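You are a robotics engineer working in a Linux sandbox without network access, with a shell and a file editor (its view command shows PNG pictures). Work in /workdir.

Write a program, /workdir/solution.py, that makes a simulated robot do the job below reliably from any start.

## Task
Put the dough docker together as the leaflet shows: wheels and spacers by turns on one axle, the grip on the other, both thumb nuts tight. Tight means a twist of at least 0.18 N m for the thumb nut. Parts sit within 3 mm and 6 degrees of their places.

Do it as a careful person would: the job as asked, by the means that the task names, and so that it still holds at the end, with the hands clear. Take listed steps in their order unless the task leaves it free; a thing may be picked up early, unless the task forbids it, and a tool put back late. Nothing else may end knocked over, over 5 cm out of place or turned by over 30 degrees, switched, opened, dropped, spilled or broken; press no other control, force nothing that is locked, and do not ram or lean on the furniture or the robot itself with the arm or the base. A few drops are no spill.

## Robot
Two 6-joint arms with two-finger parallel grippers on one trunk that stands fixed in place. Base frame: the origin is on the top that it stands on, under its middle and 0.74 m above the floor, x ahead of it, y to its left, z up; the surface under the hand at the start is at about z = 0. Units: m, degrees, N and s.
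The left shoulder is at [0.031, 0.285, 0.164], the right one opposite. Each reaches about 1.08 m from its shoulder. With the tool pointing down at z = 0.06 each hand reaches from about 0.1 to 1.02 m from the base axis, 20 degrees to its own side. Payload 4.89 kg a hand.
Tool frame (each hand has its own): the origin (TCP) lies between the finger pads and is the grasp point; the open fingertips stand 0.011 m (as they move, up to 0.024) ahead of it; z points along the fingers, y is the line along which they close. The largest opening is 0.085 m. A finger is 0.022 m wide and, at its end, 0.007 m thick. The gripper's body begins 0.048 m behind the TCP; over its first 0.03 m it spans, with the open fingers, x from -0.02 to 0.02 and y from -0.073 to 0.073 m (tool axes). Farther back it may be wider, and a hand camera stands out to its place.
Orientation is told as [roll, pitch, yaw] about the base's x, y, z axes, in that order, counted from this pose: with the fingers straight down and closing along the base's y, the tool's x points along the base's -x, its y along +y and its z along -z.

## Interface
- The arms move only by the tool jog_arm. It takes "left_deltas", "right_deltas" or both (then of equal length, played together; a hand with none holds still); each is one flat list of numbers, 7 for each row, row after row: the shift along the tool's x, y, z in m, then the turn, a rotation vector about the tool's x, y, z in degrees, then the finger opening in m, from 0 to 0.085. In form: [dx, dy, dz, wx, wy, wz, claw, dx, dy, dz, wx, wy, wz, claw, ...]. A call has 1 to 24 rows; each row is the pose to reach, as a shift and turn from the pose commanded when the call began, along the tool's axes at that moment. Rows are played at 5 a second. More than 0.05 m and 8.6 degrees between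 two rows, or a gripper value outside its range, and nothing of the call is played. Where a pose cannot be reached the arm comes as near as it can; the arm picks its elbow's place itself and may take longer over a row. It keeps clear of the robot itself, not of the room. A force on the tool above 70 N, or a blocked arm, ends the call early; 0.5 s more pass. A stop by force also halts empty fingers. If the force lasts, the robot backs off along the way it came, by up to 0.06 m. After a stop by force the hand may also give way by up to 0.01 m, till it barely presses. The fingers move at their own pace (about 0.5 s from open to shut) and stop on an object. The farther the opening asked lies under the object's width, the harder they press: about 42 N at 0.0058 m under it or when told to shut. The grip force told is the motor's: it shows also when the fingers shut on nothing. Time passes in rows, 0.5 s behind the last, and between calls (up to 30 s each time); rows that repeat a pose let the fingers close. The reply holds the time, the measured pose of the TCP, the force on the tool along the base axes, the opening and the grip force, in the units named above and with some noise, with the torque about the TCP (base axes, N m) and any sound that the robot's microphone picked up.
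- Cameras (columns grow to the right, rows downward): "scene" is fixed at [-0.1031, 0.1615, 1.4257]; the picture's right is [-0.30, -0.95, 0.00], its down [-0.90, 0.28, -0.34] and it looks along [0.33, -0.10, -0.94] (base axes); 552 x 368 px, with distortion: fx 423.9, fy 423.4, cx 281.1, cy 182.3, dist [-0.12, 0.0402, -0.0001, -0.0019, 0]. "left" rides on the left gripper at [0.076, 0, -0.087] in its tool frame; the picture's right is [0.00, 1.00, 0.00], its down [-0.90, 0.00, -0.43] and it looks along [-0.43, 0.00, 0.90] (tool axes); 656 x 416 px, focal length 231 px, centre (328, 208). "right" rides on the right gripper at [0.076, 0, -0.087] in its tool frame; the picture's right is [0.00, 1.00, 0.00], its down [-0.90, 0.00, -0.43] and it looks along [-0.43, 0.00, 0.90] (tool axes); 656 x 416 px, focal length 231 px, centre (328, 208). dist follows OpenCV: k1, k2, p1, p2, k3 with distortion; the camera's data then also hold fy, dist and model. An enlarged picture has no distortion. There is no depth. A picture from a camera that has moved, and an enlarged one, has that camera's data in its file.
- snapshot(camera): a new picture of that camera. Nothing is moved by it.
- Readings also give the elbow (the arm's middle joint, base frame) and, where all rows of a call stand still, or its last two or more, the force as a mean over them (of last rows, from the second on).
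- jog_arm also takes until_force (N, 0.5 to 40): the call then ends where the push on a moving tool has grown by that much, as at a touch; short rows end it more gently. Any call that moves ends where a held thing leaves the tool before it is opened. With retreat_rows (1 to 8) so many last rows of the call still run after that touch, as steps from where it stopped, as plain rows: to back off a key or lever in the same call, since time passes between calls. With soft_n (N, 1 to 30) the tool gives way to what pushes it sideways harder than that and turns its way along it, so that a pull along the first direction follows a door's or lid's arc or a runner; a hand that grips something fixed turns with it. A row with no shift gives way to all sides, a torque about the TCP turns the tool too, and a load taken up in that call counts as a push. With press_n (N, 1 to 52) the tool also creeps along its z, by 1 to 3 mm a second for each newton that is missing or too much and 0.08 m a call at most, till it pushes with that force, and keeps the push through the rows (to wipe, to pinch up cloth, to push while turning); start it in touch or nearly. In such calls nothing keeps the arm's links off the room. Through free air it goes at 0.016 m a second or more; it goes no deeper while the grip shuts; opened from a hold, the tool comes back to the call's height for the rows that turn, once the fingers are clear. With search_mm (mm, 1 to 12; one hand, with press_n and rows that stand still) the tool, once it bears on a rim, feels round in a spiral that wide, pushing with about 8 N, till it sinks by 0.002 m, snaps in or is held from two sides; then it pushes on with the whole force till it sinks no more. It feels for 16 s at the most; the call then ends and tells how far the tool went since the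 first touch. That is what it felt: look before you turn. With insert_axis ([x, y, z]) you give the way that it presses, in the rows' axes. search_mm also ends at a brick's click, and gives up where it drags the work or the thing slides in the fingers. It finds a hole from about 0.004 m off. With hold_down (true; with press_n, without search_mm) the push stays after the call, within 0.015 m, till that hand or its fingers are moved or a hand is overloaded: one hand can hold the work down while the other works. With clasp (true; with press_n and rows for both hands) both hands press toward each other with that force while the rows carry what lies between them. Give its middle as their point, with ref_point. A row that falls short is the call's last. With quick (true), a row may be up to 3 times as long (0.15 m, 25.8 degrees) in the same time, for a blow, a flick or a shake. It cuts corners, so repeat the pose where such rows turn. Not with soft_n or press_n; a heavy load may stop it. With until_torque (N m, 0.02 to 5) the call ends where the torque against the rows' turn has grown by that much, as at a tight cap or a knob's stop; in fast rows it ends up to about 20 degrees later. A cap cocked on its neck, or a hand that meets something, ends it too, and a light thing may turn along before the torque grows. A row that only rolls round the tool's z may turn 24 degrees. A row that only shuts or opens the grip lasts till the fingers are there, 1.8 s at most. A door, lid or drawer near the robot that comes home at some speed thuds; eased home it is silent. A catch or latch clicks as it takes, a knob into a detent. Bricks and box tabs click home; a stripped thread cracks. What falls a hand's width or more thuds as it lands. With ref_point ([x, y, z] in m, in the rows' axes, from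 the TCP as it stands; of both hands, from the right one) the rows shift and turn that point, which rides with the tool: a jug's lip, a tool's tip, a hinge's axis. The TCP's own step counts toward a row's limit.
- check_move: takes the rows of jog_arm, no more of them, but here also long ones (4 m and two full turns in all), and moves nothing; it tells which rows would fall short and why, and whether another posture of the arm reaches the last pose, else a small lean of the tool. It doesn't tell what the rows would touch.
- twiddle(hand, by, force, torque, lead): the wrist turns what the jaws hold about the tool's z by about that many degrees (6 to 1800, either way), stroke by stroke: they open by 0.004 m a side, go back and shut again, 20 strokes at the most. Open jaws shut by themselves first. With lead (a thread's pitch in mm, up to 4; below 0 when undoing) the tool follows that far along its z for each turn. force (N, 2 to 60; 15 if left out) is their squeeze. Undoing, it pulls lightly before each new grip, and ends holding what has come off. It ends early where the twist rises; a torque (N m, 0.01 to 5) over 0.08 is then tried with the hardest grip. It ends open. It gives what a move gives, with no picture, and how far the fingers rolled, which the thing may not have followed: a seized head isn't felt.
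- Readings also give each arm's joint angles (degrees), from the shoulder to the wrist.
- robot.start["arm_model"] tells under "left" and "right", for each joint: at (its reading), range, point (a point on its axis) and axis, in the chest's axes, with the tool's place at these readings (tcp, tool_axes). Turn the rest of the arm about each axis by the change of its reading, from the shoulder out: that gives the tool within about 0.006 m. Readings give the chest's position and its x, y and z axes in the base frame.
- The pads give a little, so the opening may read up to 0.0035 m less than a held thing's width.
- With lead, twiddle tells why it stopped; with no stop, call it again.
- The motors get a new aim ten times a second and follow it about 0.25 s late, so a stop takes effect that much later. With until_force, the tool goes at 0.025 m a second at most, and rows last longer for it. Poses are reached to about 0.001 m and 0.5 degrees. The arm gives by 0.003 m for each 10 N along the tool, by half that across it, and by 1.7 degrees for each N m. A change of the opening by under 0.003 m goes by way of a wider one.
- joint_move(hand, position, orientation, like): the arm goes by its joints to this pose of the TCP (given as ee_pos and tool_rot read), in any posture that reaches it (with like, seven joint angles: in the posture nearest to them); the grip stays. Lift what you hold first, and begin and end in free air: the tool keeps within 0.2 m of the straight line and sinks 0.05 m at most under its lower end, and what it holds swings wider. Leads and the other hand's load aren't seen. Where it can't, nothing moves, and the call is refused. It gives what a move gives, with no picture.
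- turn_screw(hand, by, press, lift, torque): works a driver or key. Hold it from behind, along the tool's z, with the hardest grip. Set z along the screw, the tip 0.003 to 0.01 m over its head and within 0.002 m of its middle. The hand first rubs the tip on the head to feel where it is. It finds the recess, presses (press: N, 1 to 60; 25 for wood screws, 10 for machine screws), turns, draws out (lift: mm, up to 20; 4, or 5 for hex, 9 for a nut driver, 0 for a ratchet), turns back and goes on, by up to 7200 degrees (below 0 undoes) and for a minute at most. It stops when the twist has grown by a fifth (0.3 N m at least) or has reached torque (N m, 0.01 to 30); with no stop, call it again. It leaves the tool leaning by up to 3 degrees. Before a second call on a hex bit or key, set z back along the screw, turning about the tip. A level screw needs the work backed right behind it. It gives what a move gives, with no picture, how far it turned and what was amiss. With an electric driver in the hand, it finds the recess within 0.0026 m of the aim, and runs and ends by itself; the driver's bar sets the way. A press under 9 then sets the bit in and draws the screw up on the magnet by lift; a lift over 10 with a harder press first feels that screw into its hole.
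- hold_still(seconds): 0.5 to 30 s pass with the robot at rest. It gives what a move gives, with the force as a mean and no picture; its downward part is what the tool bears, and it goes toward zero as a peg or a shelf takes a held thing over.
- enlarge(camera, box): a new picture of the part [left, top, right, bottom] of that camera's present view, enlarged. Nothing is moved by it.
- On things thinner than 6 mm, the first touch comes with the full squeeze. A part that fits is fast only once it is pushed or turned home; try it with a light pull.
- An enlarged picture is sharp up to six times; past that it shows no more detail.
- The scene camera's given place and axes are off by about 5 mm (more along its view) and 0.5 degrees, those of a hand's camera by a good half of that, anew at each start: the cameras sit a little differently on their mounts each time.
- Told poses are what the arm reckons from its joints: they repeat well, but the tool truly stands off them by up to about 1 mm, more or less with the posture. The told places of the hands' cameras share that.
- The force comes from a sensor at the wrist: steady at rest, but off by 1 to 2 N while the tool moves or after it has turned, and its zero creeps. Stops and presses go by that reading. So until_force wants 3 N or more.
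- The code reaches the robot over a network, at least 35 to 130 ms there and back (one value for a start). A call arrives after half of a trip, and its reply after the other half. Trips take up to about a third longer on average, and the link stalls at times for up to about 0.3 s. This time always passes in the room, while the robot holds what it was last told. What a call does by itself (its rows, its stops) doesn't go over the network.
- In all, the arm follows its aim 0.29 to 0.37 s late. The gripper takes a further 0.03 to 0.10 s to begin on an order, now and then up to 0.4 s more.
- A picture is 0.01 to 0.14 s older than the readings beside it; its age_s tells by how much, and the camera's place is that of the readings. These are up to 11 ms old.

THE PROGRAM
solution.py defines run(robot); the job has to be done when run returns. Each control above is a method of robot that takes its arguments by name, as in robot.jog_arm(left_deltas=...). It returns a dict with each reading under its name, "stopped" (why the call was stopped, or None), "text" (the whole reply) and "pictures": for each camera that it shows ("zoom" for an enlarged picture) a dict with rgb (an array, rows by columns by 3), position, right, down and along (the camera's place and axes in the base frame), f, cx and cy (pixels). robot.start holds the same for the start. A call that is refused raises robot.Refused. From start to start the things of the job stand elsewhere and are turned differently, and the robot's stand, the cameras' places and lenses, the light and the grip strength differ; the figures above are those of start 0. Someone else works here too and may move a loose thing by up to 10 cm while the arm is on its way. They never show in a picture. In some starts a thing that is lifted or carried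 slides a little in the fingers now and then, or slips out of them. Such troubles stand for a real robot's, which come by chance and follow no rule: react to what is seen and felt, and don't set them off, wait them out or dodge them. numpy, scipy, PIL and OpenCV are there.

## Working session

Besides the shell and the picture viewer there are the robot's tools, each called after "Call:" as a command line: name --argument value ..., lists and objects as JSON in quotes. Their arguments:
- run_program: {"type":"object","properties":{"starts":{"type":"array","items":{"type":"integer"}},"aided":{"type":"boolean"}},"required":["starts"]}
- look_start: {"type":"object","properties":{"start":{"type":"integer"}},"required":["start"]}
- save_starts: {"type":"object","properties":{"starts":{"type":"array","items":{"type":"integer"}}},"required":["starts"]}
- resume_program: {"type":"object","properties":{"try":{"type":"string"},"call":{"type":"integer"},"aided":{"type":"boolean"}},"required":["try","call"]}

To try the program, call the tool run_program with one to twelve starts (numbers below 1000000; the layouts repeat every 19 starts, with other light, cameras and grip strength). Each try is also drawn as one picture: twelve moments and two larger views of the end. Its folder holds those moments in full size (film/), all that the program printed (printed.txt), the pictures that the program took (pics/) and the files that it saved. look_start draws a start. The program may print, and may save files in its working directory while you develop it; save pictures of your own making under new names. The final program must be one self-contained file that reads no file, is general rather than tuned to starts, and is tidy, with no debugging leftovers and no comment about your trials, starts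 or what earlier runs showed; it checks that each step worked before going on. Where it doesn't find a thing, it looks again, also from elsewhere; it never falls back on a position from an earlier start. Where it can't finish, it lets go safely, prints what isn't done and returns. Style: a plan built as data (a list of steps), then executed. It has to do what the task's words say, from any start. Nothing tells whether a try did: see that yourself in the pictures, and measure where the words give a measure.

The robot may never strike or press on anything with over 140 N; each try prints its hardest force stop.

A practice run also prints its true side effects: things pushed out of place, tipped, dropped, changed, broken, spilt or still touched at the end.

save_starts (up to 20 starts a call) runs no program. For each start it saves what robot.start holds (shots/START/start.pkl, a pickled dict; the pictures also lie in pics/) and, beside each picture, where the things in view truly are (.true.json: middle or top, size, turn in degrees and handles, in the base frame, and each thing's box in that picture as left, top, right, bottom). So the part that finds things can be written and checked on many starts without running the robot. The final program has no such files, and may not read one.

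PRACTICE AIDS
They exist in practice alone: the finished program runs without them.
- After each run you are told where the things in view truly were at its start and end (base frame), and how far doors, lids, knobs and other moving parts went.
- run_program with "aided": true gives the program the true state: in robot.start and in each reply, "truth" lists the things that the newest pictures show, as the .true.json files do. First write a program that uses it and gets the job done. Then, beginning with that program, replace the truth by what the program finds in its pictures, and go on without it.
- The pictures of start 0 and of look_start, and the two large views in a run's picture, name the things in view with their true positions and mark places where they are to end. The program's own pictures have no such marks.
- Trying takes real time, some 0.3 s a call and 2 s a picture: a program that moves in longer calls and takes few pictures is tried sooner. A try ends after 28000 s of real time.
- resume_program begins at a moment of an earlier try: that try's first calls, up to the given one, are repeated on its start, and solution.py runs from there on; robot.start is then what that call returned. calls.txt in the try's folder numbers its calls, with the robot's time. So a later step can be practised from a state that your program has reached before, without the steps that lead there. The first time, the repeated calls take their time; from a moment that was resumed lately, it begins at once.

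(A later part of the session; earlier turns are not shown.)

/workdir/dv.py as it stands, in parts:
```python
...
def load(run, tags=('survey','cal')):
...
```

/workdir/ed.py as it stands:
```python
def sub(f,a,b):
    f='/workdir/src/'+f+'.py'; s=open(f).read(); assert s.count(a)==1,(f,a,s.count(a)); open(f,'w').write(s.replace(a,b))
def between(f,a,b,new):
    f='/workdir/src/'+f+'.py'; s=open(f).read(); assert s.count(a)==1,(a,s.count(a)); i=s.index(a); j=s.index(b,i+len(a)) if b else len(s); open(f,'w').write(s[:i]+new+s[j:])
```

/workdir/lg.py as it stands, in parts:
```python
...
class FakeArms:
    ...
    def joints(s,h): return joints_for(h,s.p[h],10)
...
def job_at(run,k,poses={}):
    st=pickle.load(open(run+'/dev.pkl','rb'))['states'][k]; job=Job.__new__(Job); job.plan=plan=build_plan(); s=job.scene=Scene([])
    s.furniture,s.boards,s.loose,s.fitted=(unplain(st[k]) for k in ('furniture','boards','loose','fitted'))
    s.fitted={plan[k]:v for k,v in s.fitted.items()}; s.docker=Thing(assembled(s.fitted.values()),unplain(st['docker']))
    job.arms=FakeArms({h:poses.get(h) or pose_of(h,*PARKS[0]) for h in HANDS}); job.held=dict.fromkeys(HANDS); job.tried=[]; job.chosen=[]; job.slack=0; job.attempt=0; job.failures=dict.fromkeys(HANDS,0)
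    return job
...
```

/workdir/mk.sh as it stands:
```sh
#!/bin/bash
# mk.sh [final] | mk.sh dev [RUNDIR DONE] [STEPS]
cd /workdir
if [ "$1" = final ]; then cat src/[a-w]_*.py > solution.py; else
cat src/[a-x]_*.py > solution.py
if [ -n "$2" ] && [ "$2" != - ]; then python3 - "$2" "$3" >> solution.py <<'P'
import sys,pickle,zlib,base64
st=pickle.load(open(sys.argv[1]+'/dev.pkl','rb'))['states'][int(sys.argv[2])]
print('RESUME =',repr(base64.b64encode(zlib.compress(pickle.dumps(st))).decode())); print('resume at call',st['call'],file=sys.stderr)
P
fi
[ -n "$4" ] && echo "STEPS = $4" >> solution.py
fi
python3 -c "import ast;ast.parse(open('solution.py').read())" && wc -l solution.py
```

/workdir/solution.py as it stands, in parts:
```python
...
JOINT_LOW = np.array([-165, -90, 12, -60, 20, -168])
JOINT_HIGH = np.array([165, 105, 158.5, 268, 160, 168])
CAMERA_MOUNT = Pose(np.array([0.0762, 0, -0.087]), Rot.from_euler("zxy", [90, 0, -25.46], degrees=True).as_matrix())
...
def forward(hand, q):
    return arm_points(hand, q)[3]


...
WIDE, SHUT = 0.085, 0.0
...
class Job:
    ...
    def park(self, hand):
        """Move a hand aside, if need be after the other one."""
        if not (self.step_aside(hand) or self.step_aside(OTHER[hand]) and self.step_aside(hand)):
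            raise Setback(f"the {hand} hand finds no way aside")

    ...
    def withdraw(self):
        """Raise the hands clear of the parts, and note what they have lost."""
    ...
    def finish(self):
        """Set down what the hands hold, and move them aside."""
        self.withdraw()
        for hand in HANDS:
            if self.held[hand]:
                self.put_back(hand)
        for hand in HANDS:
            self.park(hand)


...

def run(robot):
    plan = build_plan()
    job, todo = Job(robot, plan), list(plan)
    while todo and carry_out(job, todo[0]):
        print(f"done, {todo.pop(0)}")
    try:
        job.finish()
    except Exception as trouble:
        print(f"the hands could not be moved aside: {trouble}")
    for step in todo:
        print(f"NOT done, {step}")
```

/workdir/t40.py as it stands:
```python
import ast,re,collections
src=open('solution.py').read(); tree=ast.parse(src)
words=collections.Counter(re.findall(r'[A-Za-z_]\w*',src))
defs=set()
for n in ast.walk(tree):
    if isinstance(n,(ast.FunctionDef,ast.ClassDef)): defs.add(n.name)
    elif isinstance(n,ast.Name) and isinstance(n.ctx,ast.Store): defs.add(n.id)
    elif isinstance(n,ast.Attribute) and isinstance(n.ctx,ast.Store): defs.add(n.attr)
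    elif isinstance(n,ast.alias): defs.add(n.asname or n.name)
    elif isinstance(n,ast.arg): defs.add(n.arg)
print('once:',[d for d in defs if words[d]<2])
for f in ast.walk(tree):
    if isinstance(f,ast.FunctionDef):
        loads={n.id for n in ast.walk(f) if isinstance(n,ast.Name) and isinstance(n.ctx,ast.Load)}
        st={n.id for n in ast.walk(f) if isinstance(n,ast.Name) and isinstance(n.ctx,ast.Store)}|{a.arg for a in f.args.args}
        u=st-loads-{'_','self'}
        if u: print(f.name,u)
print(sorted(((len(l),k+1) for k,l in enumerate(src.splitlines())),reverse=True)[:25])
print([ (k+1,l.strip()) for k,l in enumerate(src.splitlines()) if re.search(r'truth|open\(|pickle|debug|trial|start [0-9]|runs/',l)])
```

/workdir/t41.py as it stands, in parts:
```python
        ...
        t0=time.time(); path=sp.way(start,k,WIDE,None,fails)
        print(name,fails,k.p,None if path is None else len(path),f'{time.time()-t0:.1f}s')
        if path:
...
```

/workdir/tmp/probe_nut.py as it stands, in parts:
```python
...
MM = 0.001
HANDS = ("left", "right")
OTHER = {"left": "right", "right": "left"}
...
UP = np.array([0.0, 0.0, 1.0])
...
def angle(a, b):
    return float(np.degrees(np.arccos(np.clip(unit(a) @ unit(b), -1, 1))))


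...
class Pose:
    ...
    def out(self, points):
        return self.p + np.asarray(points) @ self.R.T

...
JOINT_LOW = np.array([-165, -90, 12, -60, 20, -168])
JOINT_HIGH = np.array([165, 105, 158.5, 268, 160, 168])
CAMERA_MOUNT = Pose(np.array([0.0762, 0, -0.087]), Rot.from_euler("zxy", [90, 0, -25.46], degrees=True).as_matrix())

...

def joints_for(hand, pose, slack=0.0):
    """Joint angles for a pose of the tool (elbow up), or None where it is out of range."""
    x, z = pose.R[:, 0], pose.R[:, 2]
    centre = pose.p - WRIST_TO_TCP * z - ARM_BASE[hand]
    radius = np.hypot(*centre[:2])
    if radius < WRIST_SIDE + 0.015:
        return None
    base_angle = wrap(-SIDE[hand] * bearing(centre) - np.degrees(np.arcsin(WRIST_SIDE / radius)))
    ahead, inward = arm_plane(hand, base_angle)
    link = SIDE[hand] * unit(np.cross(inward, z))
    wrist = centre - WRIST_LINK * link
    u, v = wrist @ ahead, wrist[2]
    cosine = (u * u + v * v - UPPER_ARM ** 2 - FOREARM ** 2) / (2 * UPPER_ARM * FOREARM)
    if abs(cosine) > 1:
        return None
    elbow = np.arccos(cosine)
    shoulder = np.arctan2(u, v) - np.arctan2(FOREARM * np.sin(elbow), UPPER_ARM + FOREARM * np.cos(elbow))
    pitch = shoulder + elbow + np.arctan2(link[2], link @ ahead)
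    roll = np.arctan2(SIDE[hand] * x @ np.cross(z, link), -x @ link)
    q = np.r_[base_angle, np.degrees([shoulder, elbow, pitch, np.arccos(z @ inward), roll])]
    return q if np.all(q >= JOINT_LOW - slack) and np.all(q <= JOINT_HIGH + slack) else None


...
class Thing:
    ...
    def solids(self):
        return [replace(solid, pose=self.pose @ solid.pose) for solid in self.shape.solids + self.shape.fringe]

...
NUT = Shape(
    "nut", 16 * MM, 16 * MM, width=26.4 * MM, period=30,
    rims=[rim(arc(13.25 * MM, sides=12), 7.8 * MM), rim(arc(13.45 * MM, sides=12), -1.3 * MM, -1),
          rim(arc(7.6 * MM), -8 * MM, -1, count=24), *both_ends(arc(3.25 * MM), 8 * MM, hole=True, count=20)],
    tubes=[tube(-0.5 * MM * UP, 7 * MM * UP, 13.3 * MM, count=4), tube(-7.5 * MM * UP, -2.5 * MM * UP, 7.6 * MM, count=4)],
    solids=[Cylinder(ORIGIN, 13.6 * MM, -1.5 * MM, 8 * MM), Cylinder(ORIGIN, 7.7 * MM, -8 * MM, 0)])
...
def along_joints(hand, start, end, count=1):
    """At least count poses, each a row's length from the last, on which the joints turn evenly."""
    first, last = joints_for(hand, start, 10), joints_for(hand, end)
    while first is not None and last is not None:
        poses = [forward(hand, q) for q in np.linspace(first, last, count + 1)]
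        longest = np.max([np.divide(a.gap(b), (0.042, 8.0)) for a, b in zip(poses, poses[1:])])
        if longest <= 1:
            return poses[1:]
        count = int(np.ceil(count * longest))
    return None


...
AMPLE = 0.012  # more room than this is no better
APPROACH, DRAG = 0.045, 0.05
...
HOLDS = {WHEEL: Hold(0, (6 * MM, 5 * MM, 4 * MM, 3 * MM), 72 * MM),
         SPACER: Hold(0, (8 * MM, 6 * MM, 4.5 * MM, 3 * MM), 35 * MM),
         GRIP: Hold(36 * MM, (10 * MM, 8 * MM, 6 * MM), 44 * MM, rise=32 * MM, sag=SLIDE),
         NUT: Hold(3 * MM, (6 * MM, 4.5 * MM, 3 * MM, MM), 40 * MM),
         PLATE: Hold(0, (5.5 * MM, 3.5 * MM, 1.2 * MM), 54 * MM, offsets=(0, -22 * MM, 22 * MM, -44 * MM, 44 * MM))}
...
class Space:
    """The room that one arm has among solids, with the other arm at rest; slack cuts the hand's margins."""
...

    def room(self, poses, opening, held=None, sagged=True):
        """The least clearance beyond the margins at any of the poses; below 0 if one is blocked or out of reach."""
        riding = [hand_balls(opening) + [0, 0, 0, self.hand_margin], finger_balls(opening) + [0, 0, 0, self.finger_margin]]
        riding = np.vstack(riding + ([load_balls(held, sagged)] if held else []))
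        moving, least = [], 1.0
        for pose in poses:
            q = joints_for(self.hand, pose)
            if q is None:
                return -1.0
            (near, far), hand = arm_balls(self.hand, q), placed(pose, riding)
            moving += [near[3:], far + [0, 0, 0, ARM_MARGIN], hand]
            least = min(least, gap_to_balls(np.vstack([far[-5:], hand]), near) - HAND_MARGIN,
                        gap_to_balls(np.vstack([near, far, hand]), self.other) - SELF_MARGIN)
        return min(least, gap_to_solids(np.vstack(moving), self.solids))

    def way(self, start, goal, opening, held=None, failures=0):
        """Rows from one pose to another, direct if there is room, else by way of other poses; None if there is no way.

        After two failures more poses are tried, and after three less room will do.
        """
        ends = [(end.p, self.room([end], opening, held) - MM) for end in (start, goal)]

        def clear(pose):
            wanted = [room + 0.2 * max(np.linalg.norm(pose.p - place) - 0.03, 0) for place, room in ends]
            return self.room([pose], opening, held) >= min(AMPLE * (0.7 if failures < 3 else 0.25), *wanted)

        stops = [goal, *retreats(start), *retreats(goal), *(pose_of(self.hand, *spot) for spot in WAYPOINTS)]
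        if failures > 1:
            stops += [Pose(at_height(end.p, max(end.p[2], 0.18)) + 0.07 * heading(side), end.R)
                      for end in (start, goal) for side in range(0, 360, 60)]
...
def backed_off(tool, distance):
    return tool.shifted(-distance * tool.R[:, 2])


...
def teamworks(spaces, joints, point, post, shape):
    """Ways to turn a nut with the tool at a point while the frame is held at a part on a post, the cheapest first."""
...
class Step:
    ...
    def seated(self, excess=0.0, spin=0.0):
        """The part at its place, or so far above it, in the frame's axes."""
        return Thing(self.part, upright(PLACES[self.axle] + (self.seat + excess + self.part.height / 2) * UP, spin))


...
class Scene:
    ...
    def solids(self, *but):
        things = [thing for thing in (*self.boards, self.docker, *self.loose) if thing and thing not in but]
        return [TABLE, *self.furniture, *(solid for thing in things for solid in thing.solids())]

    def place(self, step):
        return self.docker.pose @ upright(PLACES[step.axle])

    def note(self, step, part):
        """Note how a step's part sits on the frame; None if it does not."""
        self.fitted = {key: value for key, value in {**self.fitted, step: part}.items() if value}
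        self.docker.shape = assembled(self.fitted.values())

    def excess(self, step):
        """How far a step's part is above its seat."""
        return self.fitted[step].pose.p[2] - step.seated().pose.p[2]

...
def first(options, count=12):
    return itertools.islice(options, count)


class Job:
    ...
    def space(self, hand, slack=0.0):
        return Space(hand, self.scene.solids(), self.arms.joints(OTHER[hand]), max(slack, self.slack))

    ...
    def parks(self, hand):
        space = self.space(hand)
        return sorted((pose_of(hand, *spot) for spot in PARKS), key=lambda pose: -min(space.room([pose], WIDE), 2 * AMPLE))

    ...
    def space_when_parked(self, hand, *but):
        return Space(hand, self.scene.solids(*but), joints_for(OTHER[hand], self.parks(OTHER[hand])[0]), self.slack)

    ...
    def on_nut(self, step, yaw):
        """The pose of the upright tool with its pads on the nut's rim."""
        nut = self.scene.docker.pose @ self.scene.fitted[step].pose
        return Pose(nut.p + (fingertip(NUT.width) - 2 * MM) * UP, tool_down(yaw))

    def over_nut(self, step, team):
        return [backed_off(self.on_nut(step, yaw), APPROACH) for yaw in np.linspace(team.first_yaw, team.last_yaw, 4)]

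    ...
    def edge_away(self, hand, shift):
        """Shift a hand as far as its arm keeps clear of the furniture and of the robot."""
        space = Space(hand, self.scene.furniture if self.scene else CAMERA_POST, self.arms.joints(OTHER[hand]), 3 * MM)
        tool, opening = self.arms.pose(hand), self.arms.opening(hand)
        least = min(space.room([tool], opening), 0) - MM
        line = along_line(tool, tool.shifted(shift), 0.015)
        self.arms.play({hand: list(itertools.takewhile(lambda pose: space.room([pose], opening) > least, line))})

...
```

```bash
cd /workdir && ls -d runs/0[23]*_start* | while read d; do [ -f $d/dev.pkl ] && echo -n "$(basename $d):$(( ${d##*start} % 19 )) "; done; echo; cat > t46.py <<'E'
from lg import *
import dv
from multiprocessing import Pool
runs={}
for r in sorted(glob.glob('runs/0[23]*_start*/dev.pkl')):
    r=r[:-8]
    try: st=pickle.load(open(r+'/dev.pkl','rb'))['states']
    except Exception: continue
    if 9 in st and 10 in st: runs[int(r.split('start')[1])%19]=r
def one(a):
    lay,run=a; out=[]
    for lim in (160,145):
        JOINT_HIGH[4]=lim
        for k in (9,10):
            job=job_at(run,k); step=job.plan[k]; job.scene.note(step,step.seated(0.006)); brace=next(o for o in job.plan if o.axle!=step.axle)
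            spaces={h:job.space_when_parked(h) for h in HANDS}; joints={h:job.arms.joints(h) for h in HANDS}
            point,post=job.on_nut(step,0).p-job.scene.excess(step)*UP,job.scene.place(brace).p
            teams=list(first(teamworks(spaces,joints,point,post,brace.part),30)); res='NONE'
            for n,team in enumerate(teams):
                helper=OTHER[team.hand]; space=Space(team.hand,job.scene.solids(),joints_for(helper,team.hold))
                if any(space.way(job.parks(team.hand)[0],pose,HOLDS[NUT].opening) for pose in job.over_nut(step,team)) and spaces[helper].way(job.parks(helper)[0],backed_off(team.hold,APPROACH),HOLDS[brace.part].opening):
                    q=joints_for(helper,team.hold); room=spaces[helper].room([backed_off(team.hold,b) for b in np.linspace(0,APPROACH,4)],HOLDS[brace.part].opening)
                    out_ok=spaces[helper].way(backed_off(team.hold,APPROACH),job.parks(helper)[0],brace.part.width+0.01) is not None
                    res=f"#{n}/{len(teams)} {team.hand[0]} sweep {team.first_yaw-team.last_yaw} z {team.hold.p[2]*1000:.0f} v{angle(team.hold.R[:,2],-UP):.0f} q{q.round().astype(int).tolist()} room {room*1000:.0f} out {out_ok}"; break
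            out.append(f"  {lim} k{k} {res}")
    return f"{lay} {run}\n"+"\n".join(out)
with Pool(4) as p:
    for r in p.imap(one,sorted(runs.items())): print(r,flush=True)
E
nproc; time python3 t46.py
```

```text
022_start114:0 022_start116:2 022_start118:4 022_start121:7 022_start122:8 022_start123:9 022_start132:18 024_start103:8 024_start113:18 024_start116:2 024_start122:8 024_start127:13 024_start132:18 024_start99:4 025_start127:13 029_start134:1 029_start136:3 029_start138:5 029_start139:6 029_start143:10 029_start144:11 029_start145:12 030_start138:5 031_start133:0 031_start135:2 031_start140:7 031_start147:14 031_start148:15 031_start149:16 031_start150:17 032_start135:2 035_start160:8 
2
0 runs/031_start133
  160 k9 #0/30 l sweep 328 z 51 v45 q[20, 8, 149, 158, 45, 90] room 6 out True
  160 k10 #0/30 r sweep 328 z 47 v60 q[1, 8, 152, 130, 35, 55] room 5 out True
  145 k9 #0/30 l sweep 328 z 51 v45 q[20, 8, 149, 158, 45, 90] room 6 out True
  145 k10 #0/30 r sweep 328 z 47 v60 q[1, 8, 152, 130, 35, 55] room 5 out True
1 runs/029_start134
  160 k9 #1/7 r sweep 304 z 74 v75 q[1, 5, 153, 97, 32, 25] room 6 out True
  160 k10 #0/30 l sweep 328 z 47 v60 q[27, 27, 115, 99, 43, 38] room 5 out True
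  145 k9 #1/7 r sweep 304 z 74 v75 q[1, 5, 153, 97, 32, 25] room 6 out True
  145 k10 #0/30 l sweep 328 z 47 v60 q[27, 27, 115, 99, 43, 38] room 5 out True
2 runs/024_start116
  160 k9 #0/30 l sweep 328 z 49 v60 q[41, 20, 139, 143, 31, 72] room 3 out True
  160 k10 #1/30 r sweep 184 z 47 v60 q[3, -2, 152, 94, 62, 18] room 5 out True
  145 k9 #0/30 l sweep 328 z 49 v60 q[41, 20, 139, 143, 31, 72] room 3 out True
  145 k10 #1/30 r sweep 184 z 47 v60 q[3, -2, 152, 94, 62, 18] room 5 out True
3 runs/029_start136
  160 k9 #0/30 l sweep 328 z 51 v45 q[32, 27, 102, 87, 75, 16] room 6 out True
  160 k10 #0/30 l sweep 328 z 76 v60 q[77, 33, 150, 227, 137, -142] room 3 out True
  145 k9 #0/30 l sweep 328 z 51 v45 q[32, 27, 102, 87, 75, 16] room 6 out True
  145 k10 #0/30 l sweep 328 z 76 v60 q[77, 33, 150, 227, 137, -142] room 3 out True
4 runs/024_start99
  160 k9 #0/30 r sweep 328 z 49 v60 q[-2, 21, 134, 135, 32, 67] room 6 out True
  160 k10 #0/30 l sweep 328 z 47 v60 q[8, 28, 122, 131, 32, 68] room 5 out True
  145 k9 #0/30 r sweep 328 z 49 v60 q[-2, 21, 134, 135, 32, 67] room 6 out True
  145 k10 #0/30 l sweep 328 z 47 v60 q[8, 28, 122, 131, 32, 68] room 5 out True
6 runs/029_start139
  160 k9 #2/30 l sweep 328 z 51 v45 q[47, 29, 137, 208, 109, -160] room 6 out True
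  160 k10 #0/30 r sweep 328 z 76 v60 q[2, 22, 122, 115, 35, 57] room 5 out True
  145 k9 #0/30 l sweep 328 z 51 v45 q[47, 29, 137, 208, 109, -160] room 6 out True
  145 k10 #0/30 r sweep 328 z 76 v60 q[2, 22, 122, 115, 35, 57] room 5 out True
7 runs/031_start140
  160 k9 #0/30 r sweep 328 z 49 v60 q[5, 6, 150, 119, 39, 46] room 6 out True
  160 k10 #0/30 l sweep 328 z 105 v60 q[73, 29, 154, 239, 118, -162] room 5 out True
  145 k9 #0/30 r sweep 328 z 49 v60 q[5, 6, 150, 119, 39, 46] room 6 out True
  145 k10 #0/30 l sweep 328 z 105 v60 q[73, 29, 154, 239, 118, -162] room 5 out True
8 runs/024_start103
  160 k9 #0/30 l sweep 328 z 51 v45 q[26, 30, 98, 86, 72, 19] room 6 out True
  160 k10 #0/30 l sweep 328 z 47 v60 q[65, 43, 148, 242, 128, -153] room 5 out True
  145 k9 #0/30 l sweep 328 z 51 v45 q[26, 30, 98, 86, 72, 19] room 6 out True
  145 k10 #0/30 l sweep 328 z 47 v60 q[65, 43, 148, 242, 128, -153] room 5 out True
9 runs/022_start123
  160 k9 #3/30 r sweep 328 z 51 v45 q[33, 18, 118, 96, 67, 25] room 6 out True
  160 k10 #0/6 r sweep 328 z 107 v45 q[82, 2, 157, 190, 124, 42] room 5 out True
  145 k9 #3/30 r sweep 328 z 51 v45 q[33, 18, 118, 96, 67, 25] room 6 out True
  145 k10 #0/6 r sweep 328 z 107 v45 q[82, 2, 157, 190, 124, 42] room 5 out True
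10 runs/029_start143
  160 k9 #0/30 l sweep 328 z 51 v45 q[40, 21, 147, 194, 52, 129] room 6 out True
  160 k10 #0/30 r sweep 328 z 47 v60 q[-9, 1, 149, 98, 56, 23] room 5 out True
  145 k9 #0/30 l sweep 328 z 51 v45 q[40, 21, 147, 194, 52, 129] room 6 out True
  145 k10 #0/30 r sweep 328 z 47 v60 q[-9, 1, 149, 98, 56, 23] room 5 out True
11 runs/029_start144
  160 k9 #0/30 r sweep 328 z 51 v45 q[66, 23, 152, 209, 121, -144] room 6 out True
  160 k10 #0/30 l sweep 328 z 47 v60 q[21, 27, 116, 103, 41, 42] room 5 out True
  145 k9 #0/30 r sweep 328 z 51 v45 q[66, 23, 152, 209, 121, -144] room 6 out True
  145 k10 #0/30 l sweep 328 z 47 v60 q[21, 27, 116, 103, 41, 42] room 5 out True
12 runs/029_start145
  160 k9 #0/30 r sweep 328 z 49 v60 q[12, 16, 151, 153, 31, 75] room 6 out True
  160 k10 #0/30 l sweep 328 z 47 v60 q[0, 7, 152, 130, 35, 55] room 5 out True
  145 k9 #0/30 r sweep 328 z 49 v60 q[12, 16, 151, 153, 31, 75] room 6 out True
  145 k10 #0/30 l sweep 328 z 47 v60 q[0, 7, 152, 130, 35, 55] room 5 out True
14 runs/031_start147
  160 k9 #0/6 l sweep 328 z 51 v45 q[36, 12, 156, 184, 47, -68] room 6 out True
  160 k10 #0/30 r sweep 328 z 47 v60 q[22, 21, 122, 91, 54, 24] room 5 out True
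  145 k9 #0/6 l sweep 328 z 51 v45 q[36, 12, 156, 184, 47, -68] room 6 out True
  145 k10 #0/30 r sweep 328 z 47 v60 q[22, 21, 122, 91, 54, 24] room 5 out True
15 runs/031_start148
  160 k9 #1/30 r sweep 328 z 49 v60 q[72, 37, 156, 221, 145, -123] room 6 out True
  160 k10 #1/30 l sweep 328 z 47 v60 q[27, 31, 123, 148, 30, 84] room 5 out True
  145 k9 #1/30 r sweep 328 z 51 v45 q[63, 16, 158, 198, 129, -125] room 6 out True
  145 k10 #1/30 l sweep 328 z 47 v60 q[27, 31, 123, 148, 30, 84] room 5 out True
16 runs/031_start149
  160 k9 #0/30 r sweep 328 z 49 v60 q[-5, 20, 128, 113, 38, 47] room 6 out True
  160 k10 #0/30 r sweep 328 z 47 v60 q[58, 37, 146, 216, 143, -129] room 5 out True
  145 k9 #0/30 r sweep 328 z 49 v60 q[-5, 20, 128, 113, 38, 47] room 6 out True
  145 k10 #0/30 r sweep 328 z 47 v60 q[54, 42, 149, 236, 135, -145] room 5 out True
17 runs/031_start150
  160 k9 #0/30 r sweep 328 z 51 v45 q[22, 19, 116, 92, 74, 16] room 6 out True
  160 k10 #0/30 r sweep 328 z 47 v60 q[82, 29, 154, 197, 149, -106] room 5 out True
  145 k9 #0/30 r sweep 328 z 51 v45 q[22, 19, 116, 92, 74, 16] room 6 out True
  145 k10 #0/23 r sweep 328 z 78 v45 q[74, 5, 154, 174, 133, 68] room 5 out True
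18 runs/024_start132
  160 k9 #0/30 l sweep 328 z 51 v45 q[28, 33, 103, 124, 46, 74] room 6 out True
  160 k10 #0/30 r sweep 328 z 47 v60 q[-26, 3, 154, 119, 39, 45] room 5 out True
  145 k9 #0/30 l sweep 328 z 51 v45 q[28, 33, 103, 124, 46, 74] room 6 out True
  145 k10 #0/30 r sweep 328 z 47 v60 q[-26, 3, 154, 119, 39, 45] room 5 out True
real	7m38.646s
user	14m51.934s
sys	0m0.200s
```

```bash
cd /workdir && cp -r src src_038 && python3 - <<'E'
from ed import *
sub('a_kin',"JOINT_HIGH = np.array([165, 105, 158.5, 268, 160, 168])","JOINT_HIGH = np.array([165, 105, 158.5, 268, 145, 168])  # bent further, the wrist brings the open fingers too near the forearm")
sub('j_job','''        """Set down what the hands hold, and move them aside."""
        self.withdraw()
''','''        """Set down what the hands hold, and move them aside."""
''')
sub('k_run','''def run(robot):
''','''def wind_up(job, troubled):
    """Leave the hands empty and aside, whether or not the job is done."""
    for attempt in range(3):
        try:
            if troubled or attempt:
                job.withdraw()
            job.finish()
            return
        except Exception as trouble:
            print(f"the hands are not aside yet: {trouble}")


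def run(robot):
''')
sub('k_run','''    try:
        job.finish()
    except Exception as trouble:
        print(f"the hands could not be moved aside: {trouble}")
''','''    wind_up(job, troubled=bool(todo))
''')
E
./mk.sh final; python3 t40.py; diff tmp/solution_038.py solution.py; cp solution.py tmp/solution_041.py
```

```text
2152 solution.py
once: ['__matmul__', '__str__']
[(141, 442), (141, 433), (140, 631), (139, 1673), (138, 1779), (138, 1153), (137, 1739), (137, 1196), (135, 1539), (135, 463), (135, 310), (134, 2056), (133, 1941), (133, 1796), (133, 1263), (132, 1742), (132, 863), (132, 722), (131, 974), (131, 900), (131, 324), (129, 1945), (129, 1587), (129, 1396), (129, 1314)]
[]
109c109
< JOINT_HIGH = np.array([165, 105, 158.5, 268, 160, 168])
---
> JOINT_HIGH = np.array([165, 105, 158.5, 268, 145, 168])  # bent further, the wrist brings the open fingers too near the forearm
2093d2092
<         self.withdraw()
2133a2133,2144
> def wind_up(job, troubled):
>     """Leave the hands empty and aside, whether or not the job is done."""
>     for attempt in range(3):
>         try:
>             if troubled or attempt:
>                 job.withdraw()
>             job.finish()
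>             return
>         except Exception as trouble:
>             print(f"the hands are not aside yet: {trouble}")
> 
> 
2139,2142c2150
<     try:
<         job.finish()
<     except Exception as trouble:
<         print(f"the hands could not be moved aside: {trouble}")
---
>     wind_up(job, troubled=bool(todo))
```

```bash
cd /workdir && python3 - <<'E'
from ed import *
sub('h_plan','''    def room(self, poses, opening, held=None, sagged=True):
''','''    def room(self, poses, opening, held=None, sagged=True, leeway=0):
''')
sub('h_plan','''            q = joints_for(self.hand, pose)
            if q is None:
                return -1.0
''','''            q = joints_for(self.hand, pose, leeway)
            if q is None:
                return -1.0
''')
sub('h_plan','''        ends = [(end.p, self.room([end], opening, held) - MM) for end in (start, goal)]
''','''        ends = [(end.p, self.room([end], opening, held, leeway=leeway) - MM) for end, leeway in ((start, LEEWAY), (goal, 0))]
''')
sub('h_plan','''            return self.room([pose], opening, held) >= min(AMPLE''','''            return self.room([pose], opening, held, leeway=LEEWAY) >= min(AMPLE''')
sub('h_plan','joints_for(hand, start, 10)','joints_for(hand, start, LEEWAY)')
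sub('g_arms','joints_for(hand, start, 10)','joints_for(hand, start, LEEWAY)')
sub('a_kin','''CAMERA_MOUNT = Pose(''','''LEEWAY = 10  # degrees by which a pose that the arm has come to may lie outside these bounds
CAMERA_MOUNT = Pose(''')
sub('a_kin','def joints_for(hand, pose, slack=0.0):','def joints_for(hand, pose, leeway=0):')
sub('a_kin','np.all(q >= JOINT_LOW - slack) and np.all(q <= JOINT_HIGH + slack)','np.all(q >= JOINT_LOW - leeway) and np.all(q <= JOINT_HIGH + leeway)')
sub('j_job','''        least = min(space.room([tool], opening), 0) - MM
''','''        least = min(space.room([tool], opening, leeway=LEEWAY), 0) - MM
''')
sub('j_job','''lambda pose: space.room([pose], opening) > least, line''','''lambda pose: space.room([pose], opening, leeway=MM) > least, line''')
E
grep -n "leeway\|LEEWAY\|joints_for(.*, 10\|joints_for(.*slack" src/[a-w]_*.py
```

```text
src/a_kin.py:110:LEEWAY = 10  # degrees by which a pose that the arm has come to may lie outside these bounds
src/a_kin.py:137:def joints_for(hand, pose, leeway=0):
src/a_kin.py:157:    return q if np.all(q >= JOINT_LOW - leeway) and np.all(q <= JOINT_HIGH + leeway) else None
src/d_view.py:95:def refine(thing, views, solids, leeway, reaches=(2, 1.5, 1, 0.7, 0.5, 0.5)):
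src/d_view.py:96:    """Draw a thing onto the edges near it. leeway: how far it may shift (m) and turn (degrees) along x, y and z."""
src/d_view.py:97:    stiffness = np.diag(1 / np.r_[leeway[:3], np.radians(leeway[3:])] ** 2)
src/g_arms.py:17:    first, last = joints_for(hand, start, LEEWAY), joints_for(hand, end)
src/h_plan.py:65:    def room(self, poses, opening, held=None, sagged=True, leeway=0):
src/h_plan.py:71:            q = joints_for(self.hand, pose, leeway)
src/h_plan.py:85:        ends = [(end.p, self.room([end], opening, held, leeway=leeway) - MM) for end, leeway in ((start, LEEWAY), (goal, 0))]
src/h_plan.py:89:            return self.room([pose], opening, held, leeway=LEEWAY) >= min(AMPLE * (0.7 if failures < 3 else 0.25), *wanted)
src/h_plan.py:119:    return effort(hand, joints_for(hand, start, LEEWAY), end)
src/j_job.py:58:        return Space(hand, self.scene.solids(*but), joints_for(OTHER[hand], self.parks(OTHER[hand])[0]), self.slack)
src/j_job.py:504:        least = min(space.room([tool], opening, leeway=LEEWAY), 0) - MM
src/j_job.py:506:        self.arms.play({hand: list(itertools.takewhile(lambda pose: space.room([pose], opening, leeway=MM) > least, line))})
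```

```bash
cd /workdir && python3 - <<'E'
from ed import *
sub('j_job','space.room([pose], opening, leeway=MM) > least','space.room([pose], opening) > least')
E
./mk.sh final; python3 t40.py | cut -c1-200; diff tmp/solution_038.py solution.py; cp solution.py tmp/solution_041.py
cat > t47.py <<'E'
from lg import *
job=job_at('runs/031_start150',11)
# a start a little outside the joint range: the way must still be checked
for q in ([74,5,154,174,133,68],[82,20,152,180,145.6,-95],[20,0,159.2,120,90,0]):
    job.arms.p['left']=p=forward('left',np.array(q,float)); sp=job.space('left')
    t0=time.time(); job.arms.moves=[]
    try: job.park('left')
    except Exception as e: print('fail',repr(e))
    print(q,p.p,sp.room([p],WIDE,leeway=10),f'{time.time()-t0:.1f}s',[np.array([sp.room([a],WIDE,leeway=10)*1000 for a in path]).round() for h,path in job.arms.moves])
E
python3 t47.py
```

```text
2153 solution.py
once: ['__matmul__', '__str__']
[(141, 443), (141, 434), (140, 632), (139, 1674), (138, 1780), (138, 1154), (137, 1740), (137, 1197), (135, 1540), (135, 464), (135, 311), (134, 2057), (133, 1942), (133, 1797), (133, 1264), (132, 174
[]
109c109,110
< JOINT_HIGH = np.array([165, 105, 158.5, 268, 160, 168])
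---
> JOINT_HIGH = np.array([165, 105, 158.5, 268, 145, 168])  # bent further, the wrist brings the open fingers too near the forearm
> LEEWAY = 10  # degrees by which a pose that the arm has come to may lie outside these bounds
136c137
< def joints_for(hand, pose, slack=0.0):
---
> def joints_for(hand, pose, leeway=0):
156c157
<     return q if np.all(q >= JOINT_LOW - slack) and np.all(q <= JOINT_HIGH + slack) else None
---
>     return q if np.all(q >= JOINT_LOW - leeway) and np.all(q <= JOINT_HIGH + leeway) else None
948c949
<     first, last = joints_for(hand, start, 10), joints_for(hand, end)
---
>     first, last = joints_for(hand, start, LEEWAY), joints_for(hand, end)
1121c1122
<     def room(self, poses, opening, held=None, sagged=True):
---
>     def room(self, poses, opening, held=None, sagged=True, leeway=0):
1127c1128
<             q = joints_for(self.hand, pose)
---
>             q = joints_for(self.hand, pose, leeway)
1141c1142
<         ends = [(end.p, self.room([end], opening, held) - MM) for end in (start, goal)]
---
>         ends = [(end.p, self.room([end], opening, held, leeway=leeway) - MM) for end, leeway in ((start, LEEWAY), (goal, 0))]
1145c1146
<             return self.room([pose], opening, held) >= min(AMPLE * (0.7 if failures < 3 else 0.25), *wanted)
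---
>             return self.room([pose], opening, held, leeway=LEEWAY) >= min(AMPLE * (0.7 if failures < 3 else 0.25), *wanted)
1175c1176
<     return effort(hand, joints_for(hand, start, 10), end)
---
>     return effort(hand, joints_for(hand, start, LEEWAY), end)
2072c2073
<         least = min(space.room([tool], opening), 0) - MM
---
>         least = min(space.room([tool], opening, leeway=LEEWAY), 0) - MM
2093d2093
<         self.withdraw()
2133a2134,2145
> def wind_up(job, troubled):
>     """Leave the hands empty and aside, whether or not the job is done."""
>     for attempt in range(3):
>         try:
>             if troubled or attempt:
>                 job.withdraw()
>             job.finish()
>             return
>         except Exception as trouble:
>             print(f"the hands are not aside yet: {trouble}")
> 
> 
2139,2142c2151
<     try:
<         job.finish()
<     except Exception as trouble:
<         print(f"the hands could not be moved aside: {trouble}")
---
>     wind_up(job, troubled=bool(todo))
[74, 5, 154, 174, 133, 68] [0.18 0.12 0.08] 0.01063118366331893 0.2s [array([15., 24., 24., 26., 30., 30., 30., 30., 30., 30., 30., 30., 30., 30., 30., 30., 30., 30.])]
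fail Setback('the left hand finds no way aside')
[82, 20, 152, 180, 145.6, -95] [0.17 0.11 0.05] 0.010692491973555977 2.4s []
[20, 0, 159.2, 120, 90, 0] [ 0.07  0.27 -0.03] -0.04409577753412378 0.1s [array([-35., -23.,  -7.,  -1.,  20.,  30.,  30.,  30.,  30.,  30.,  30.,  30.,  30.])]
```

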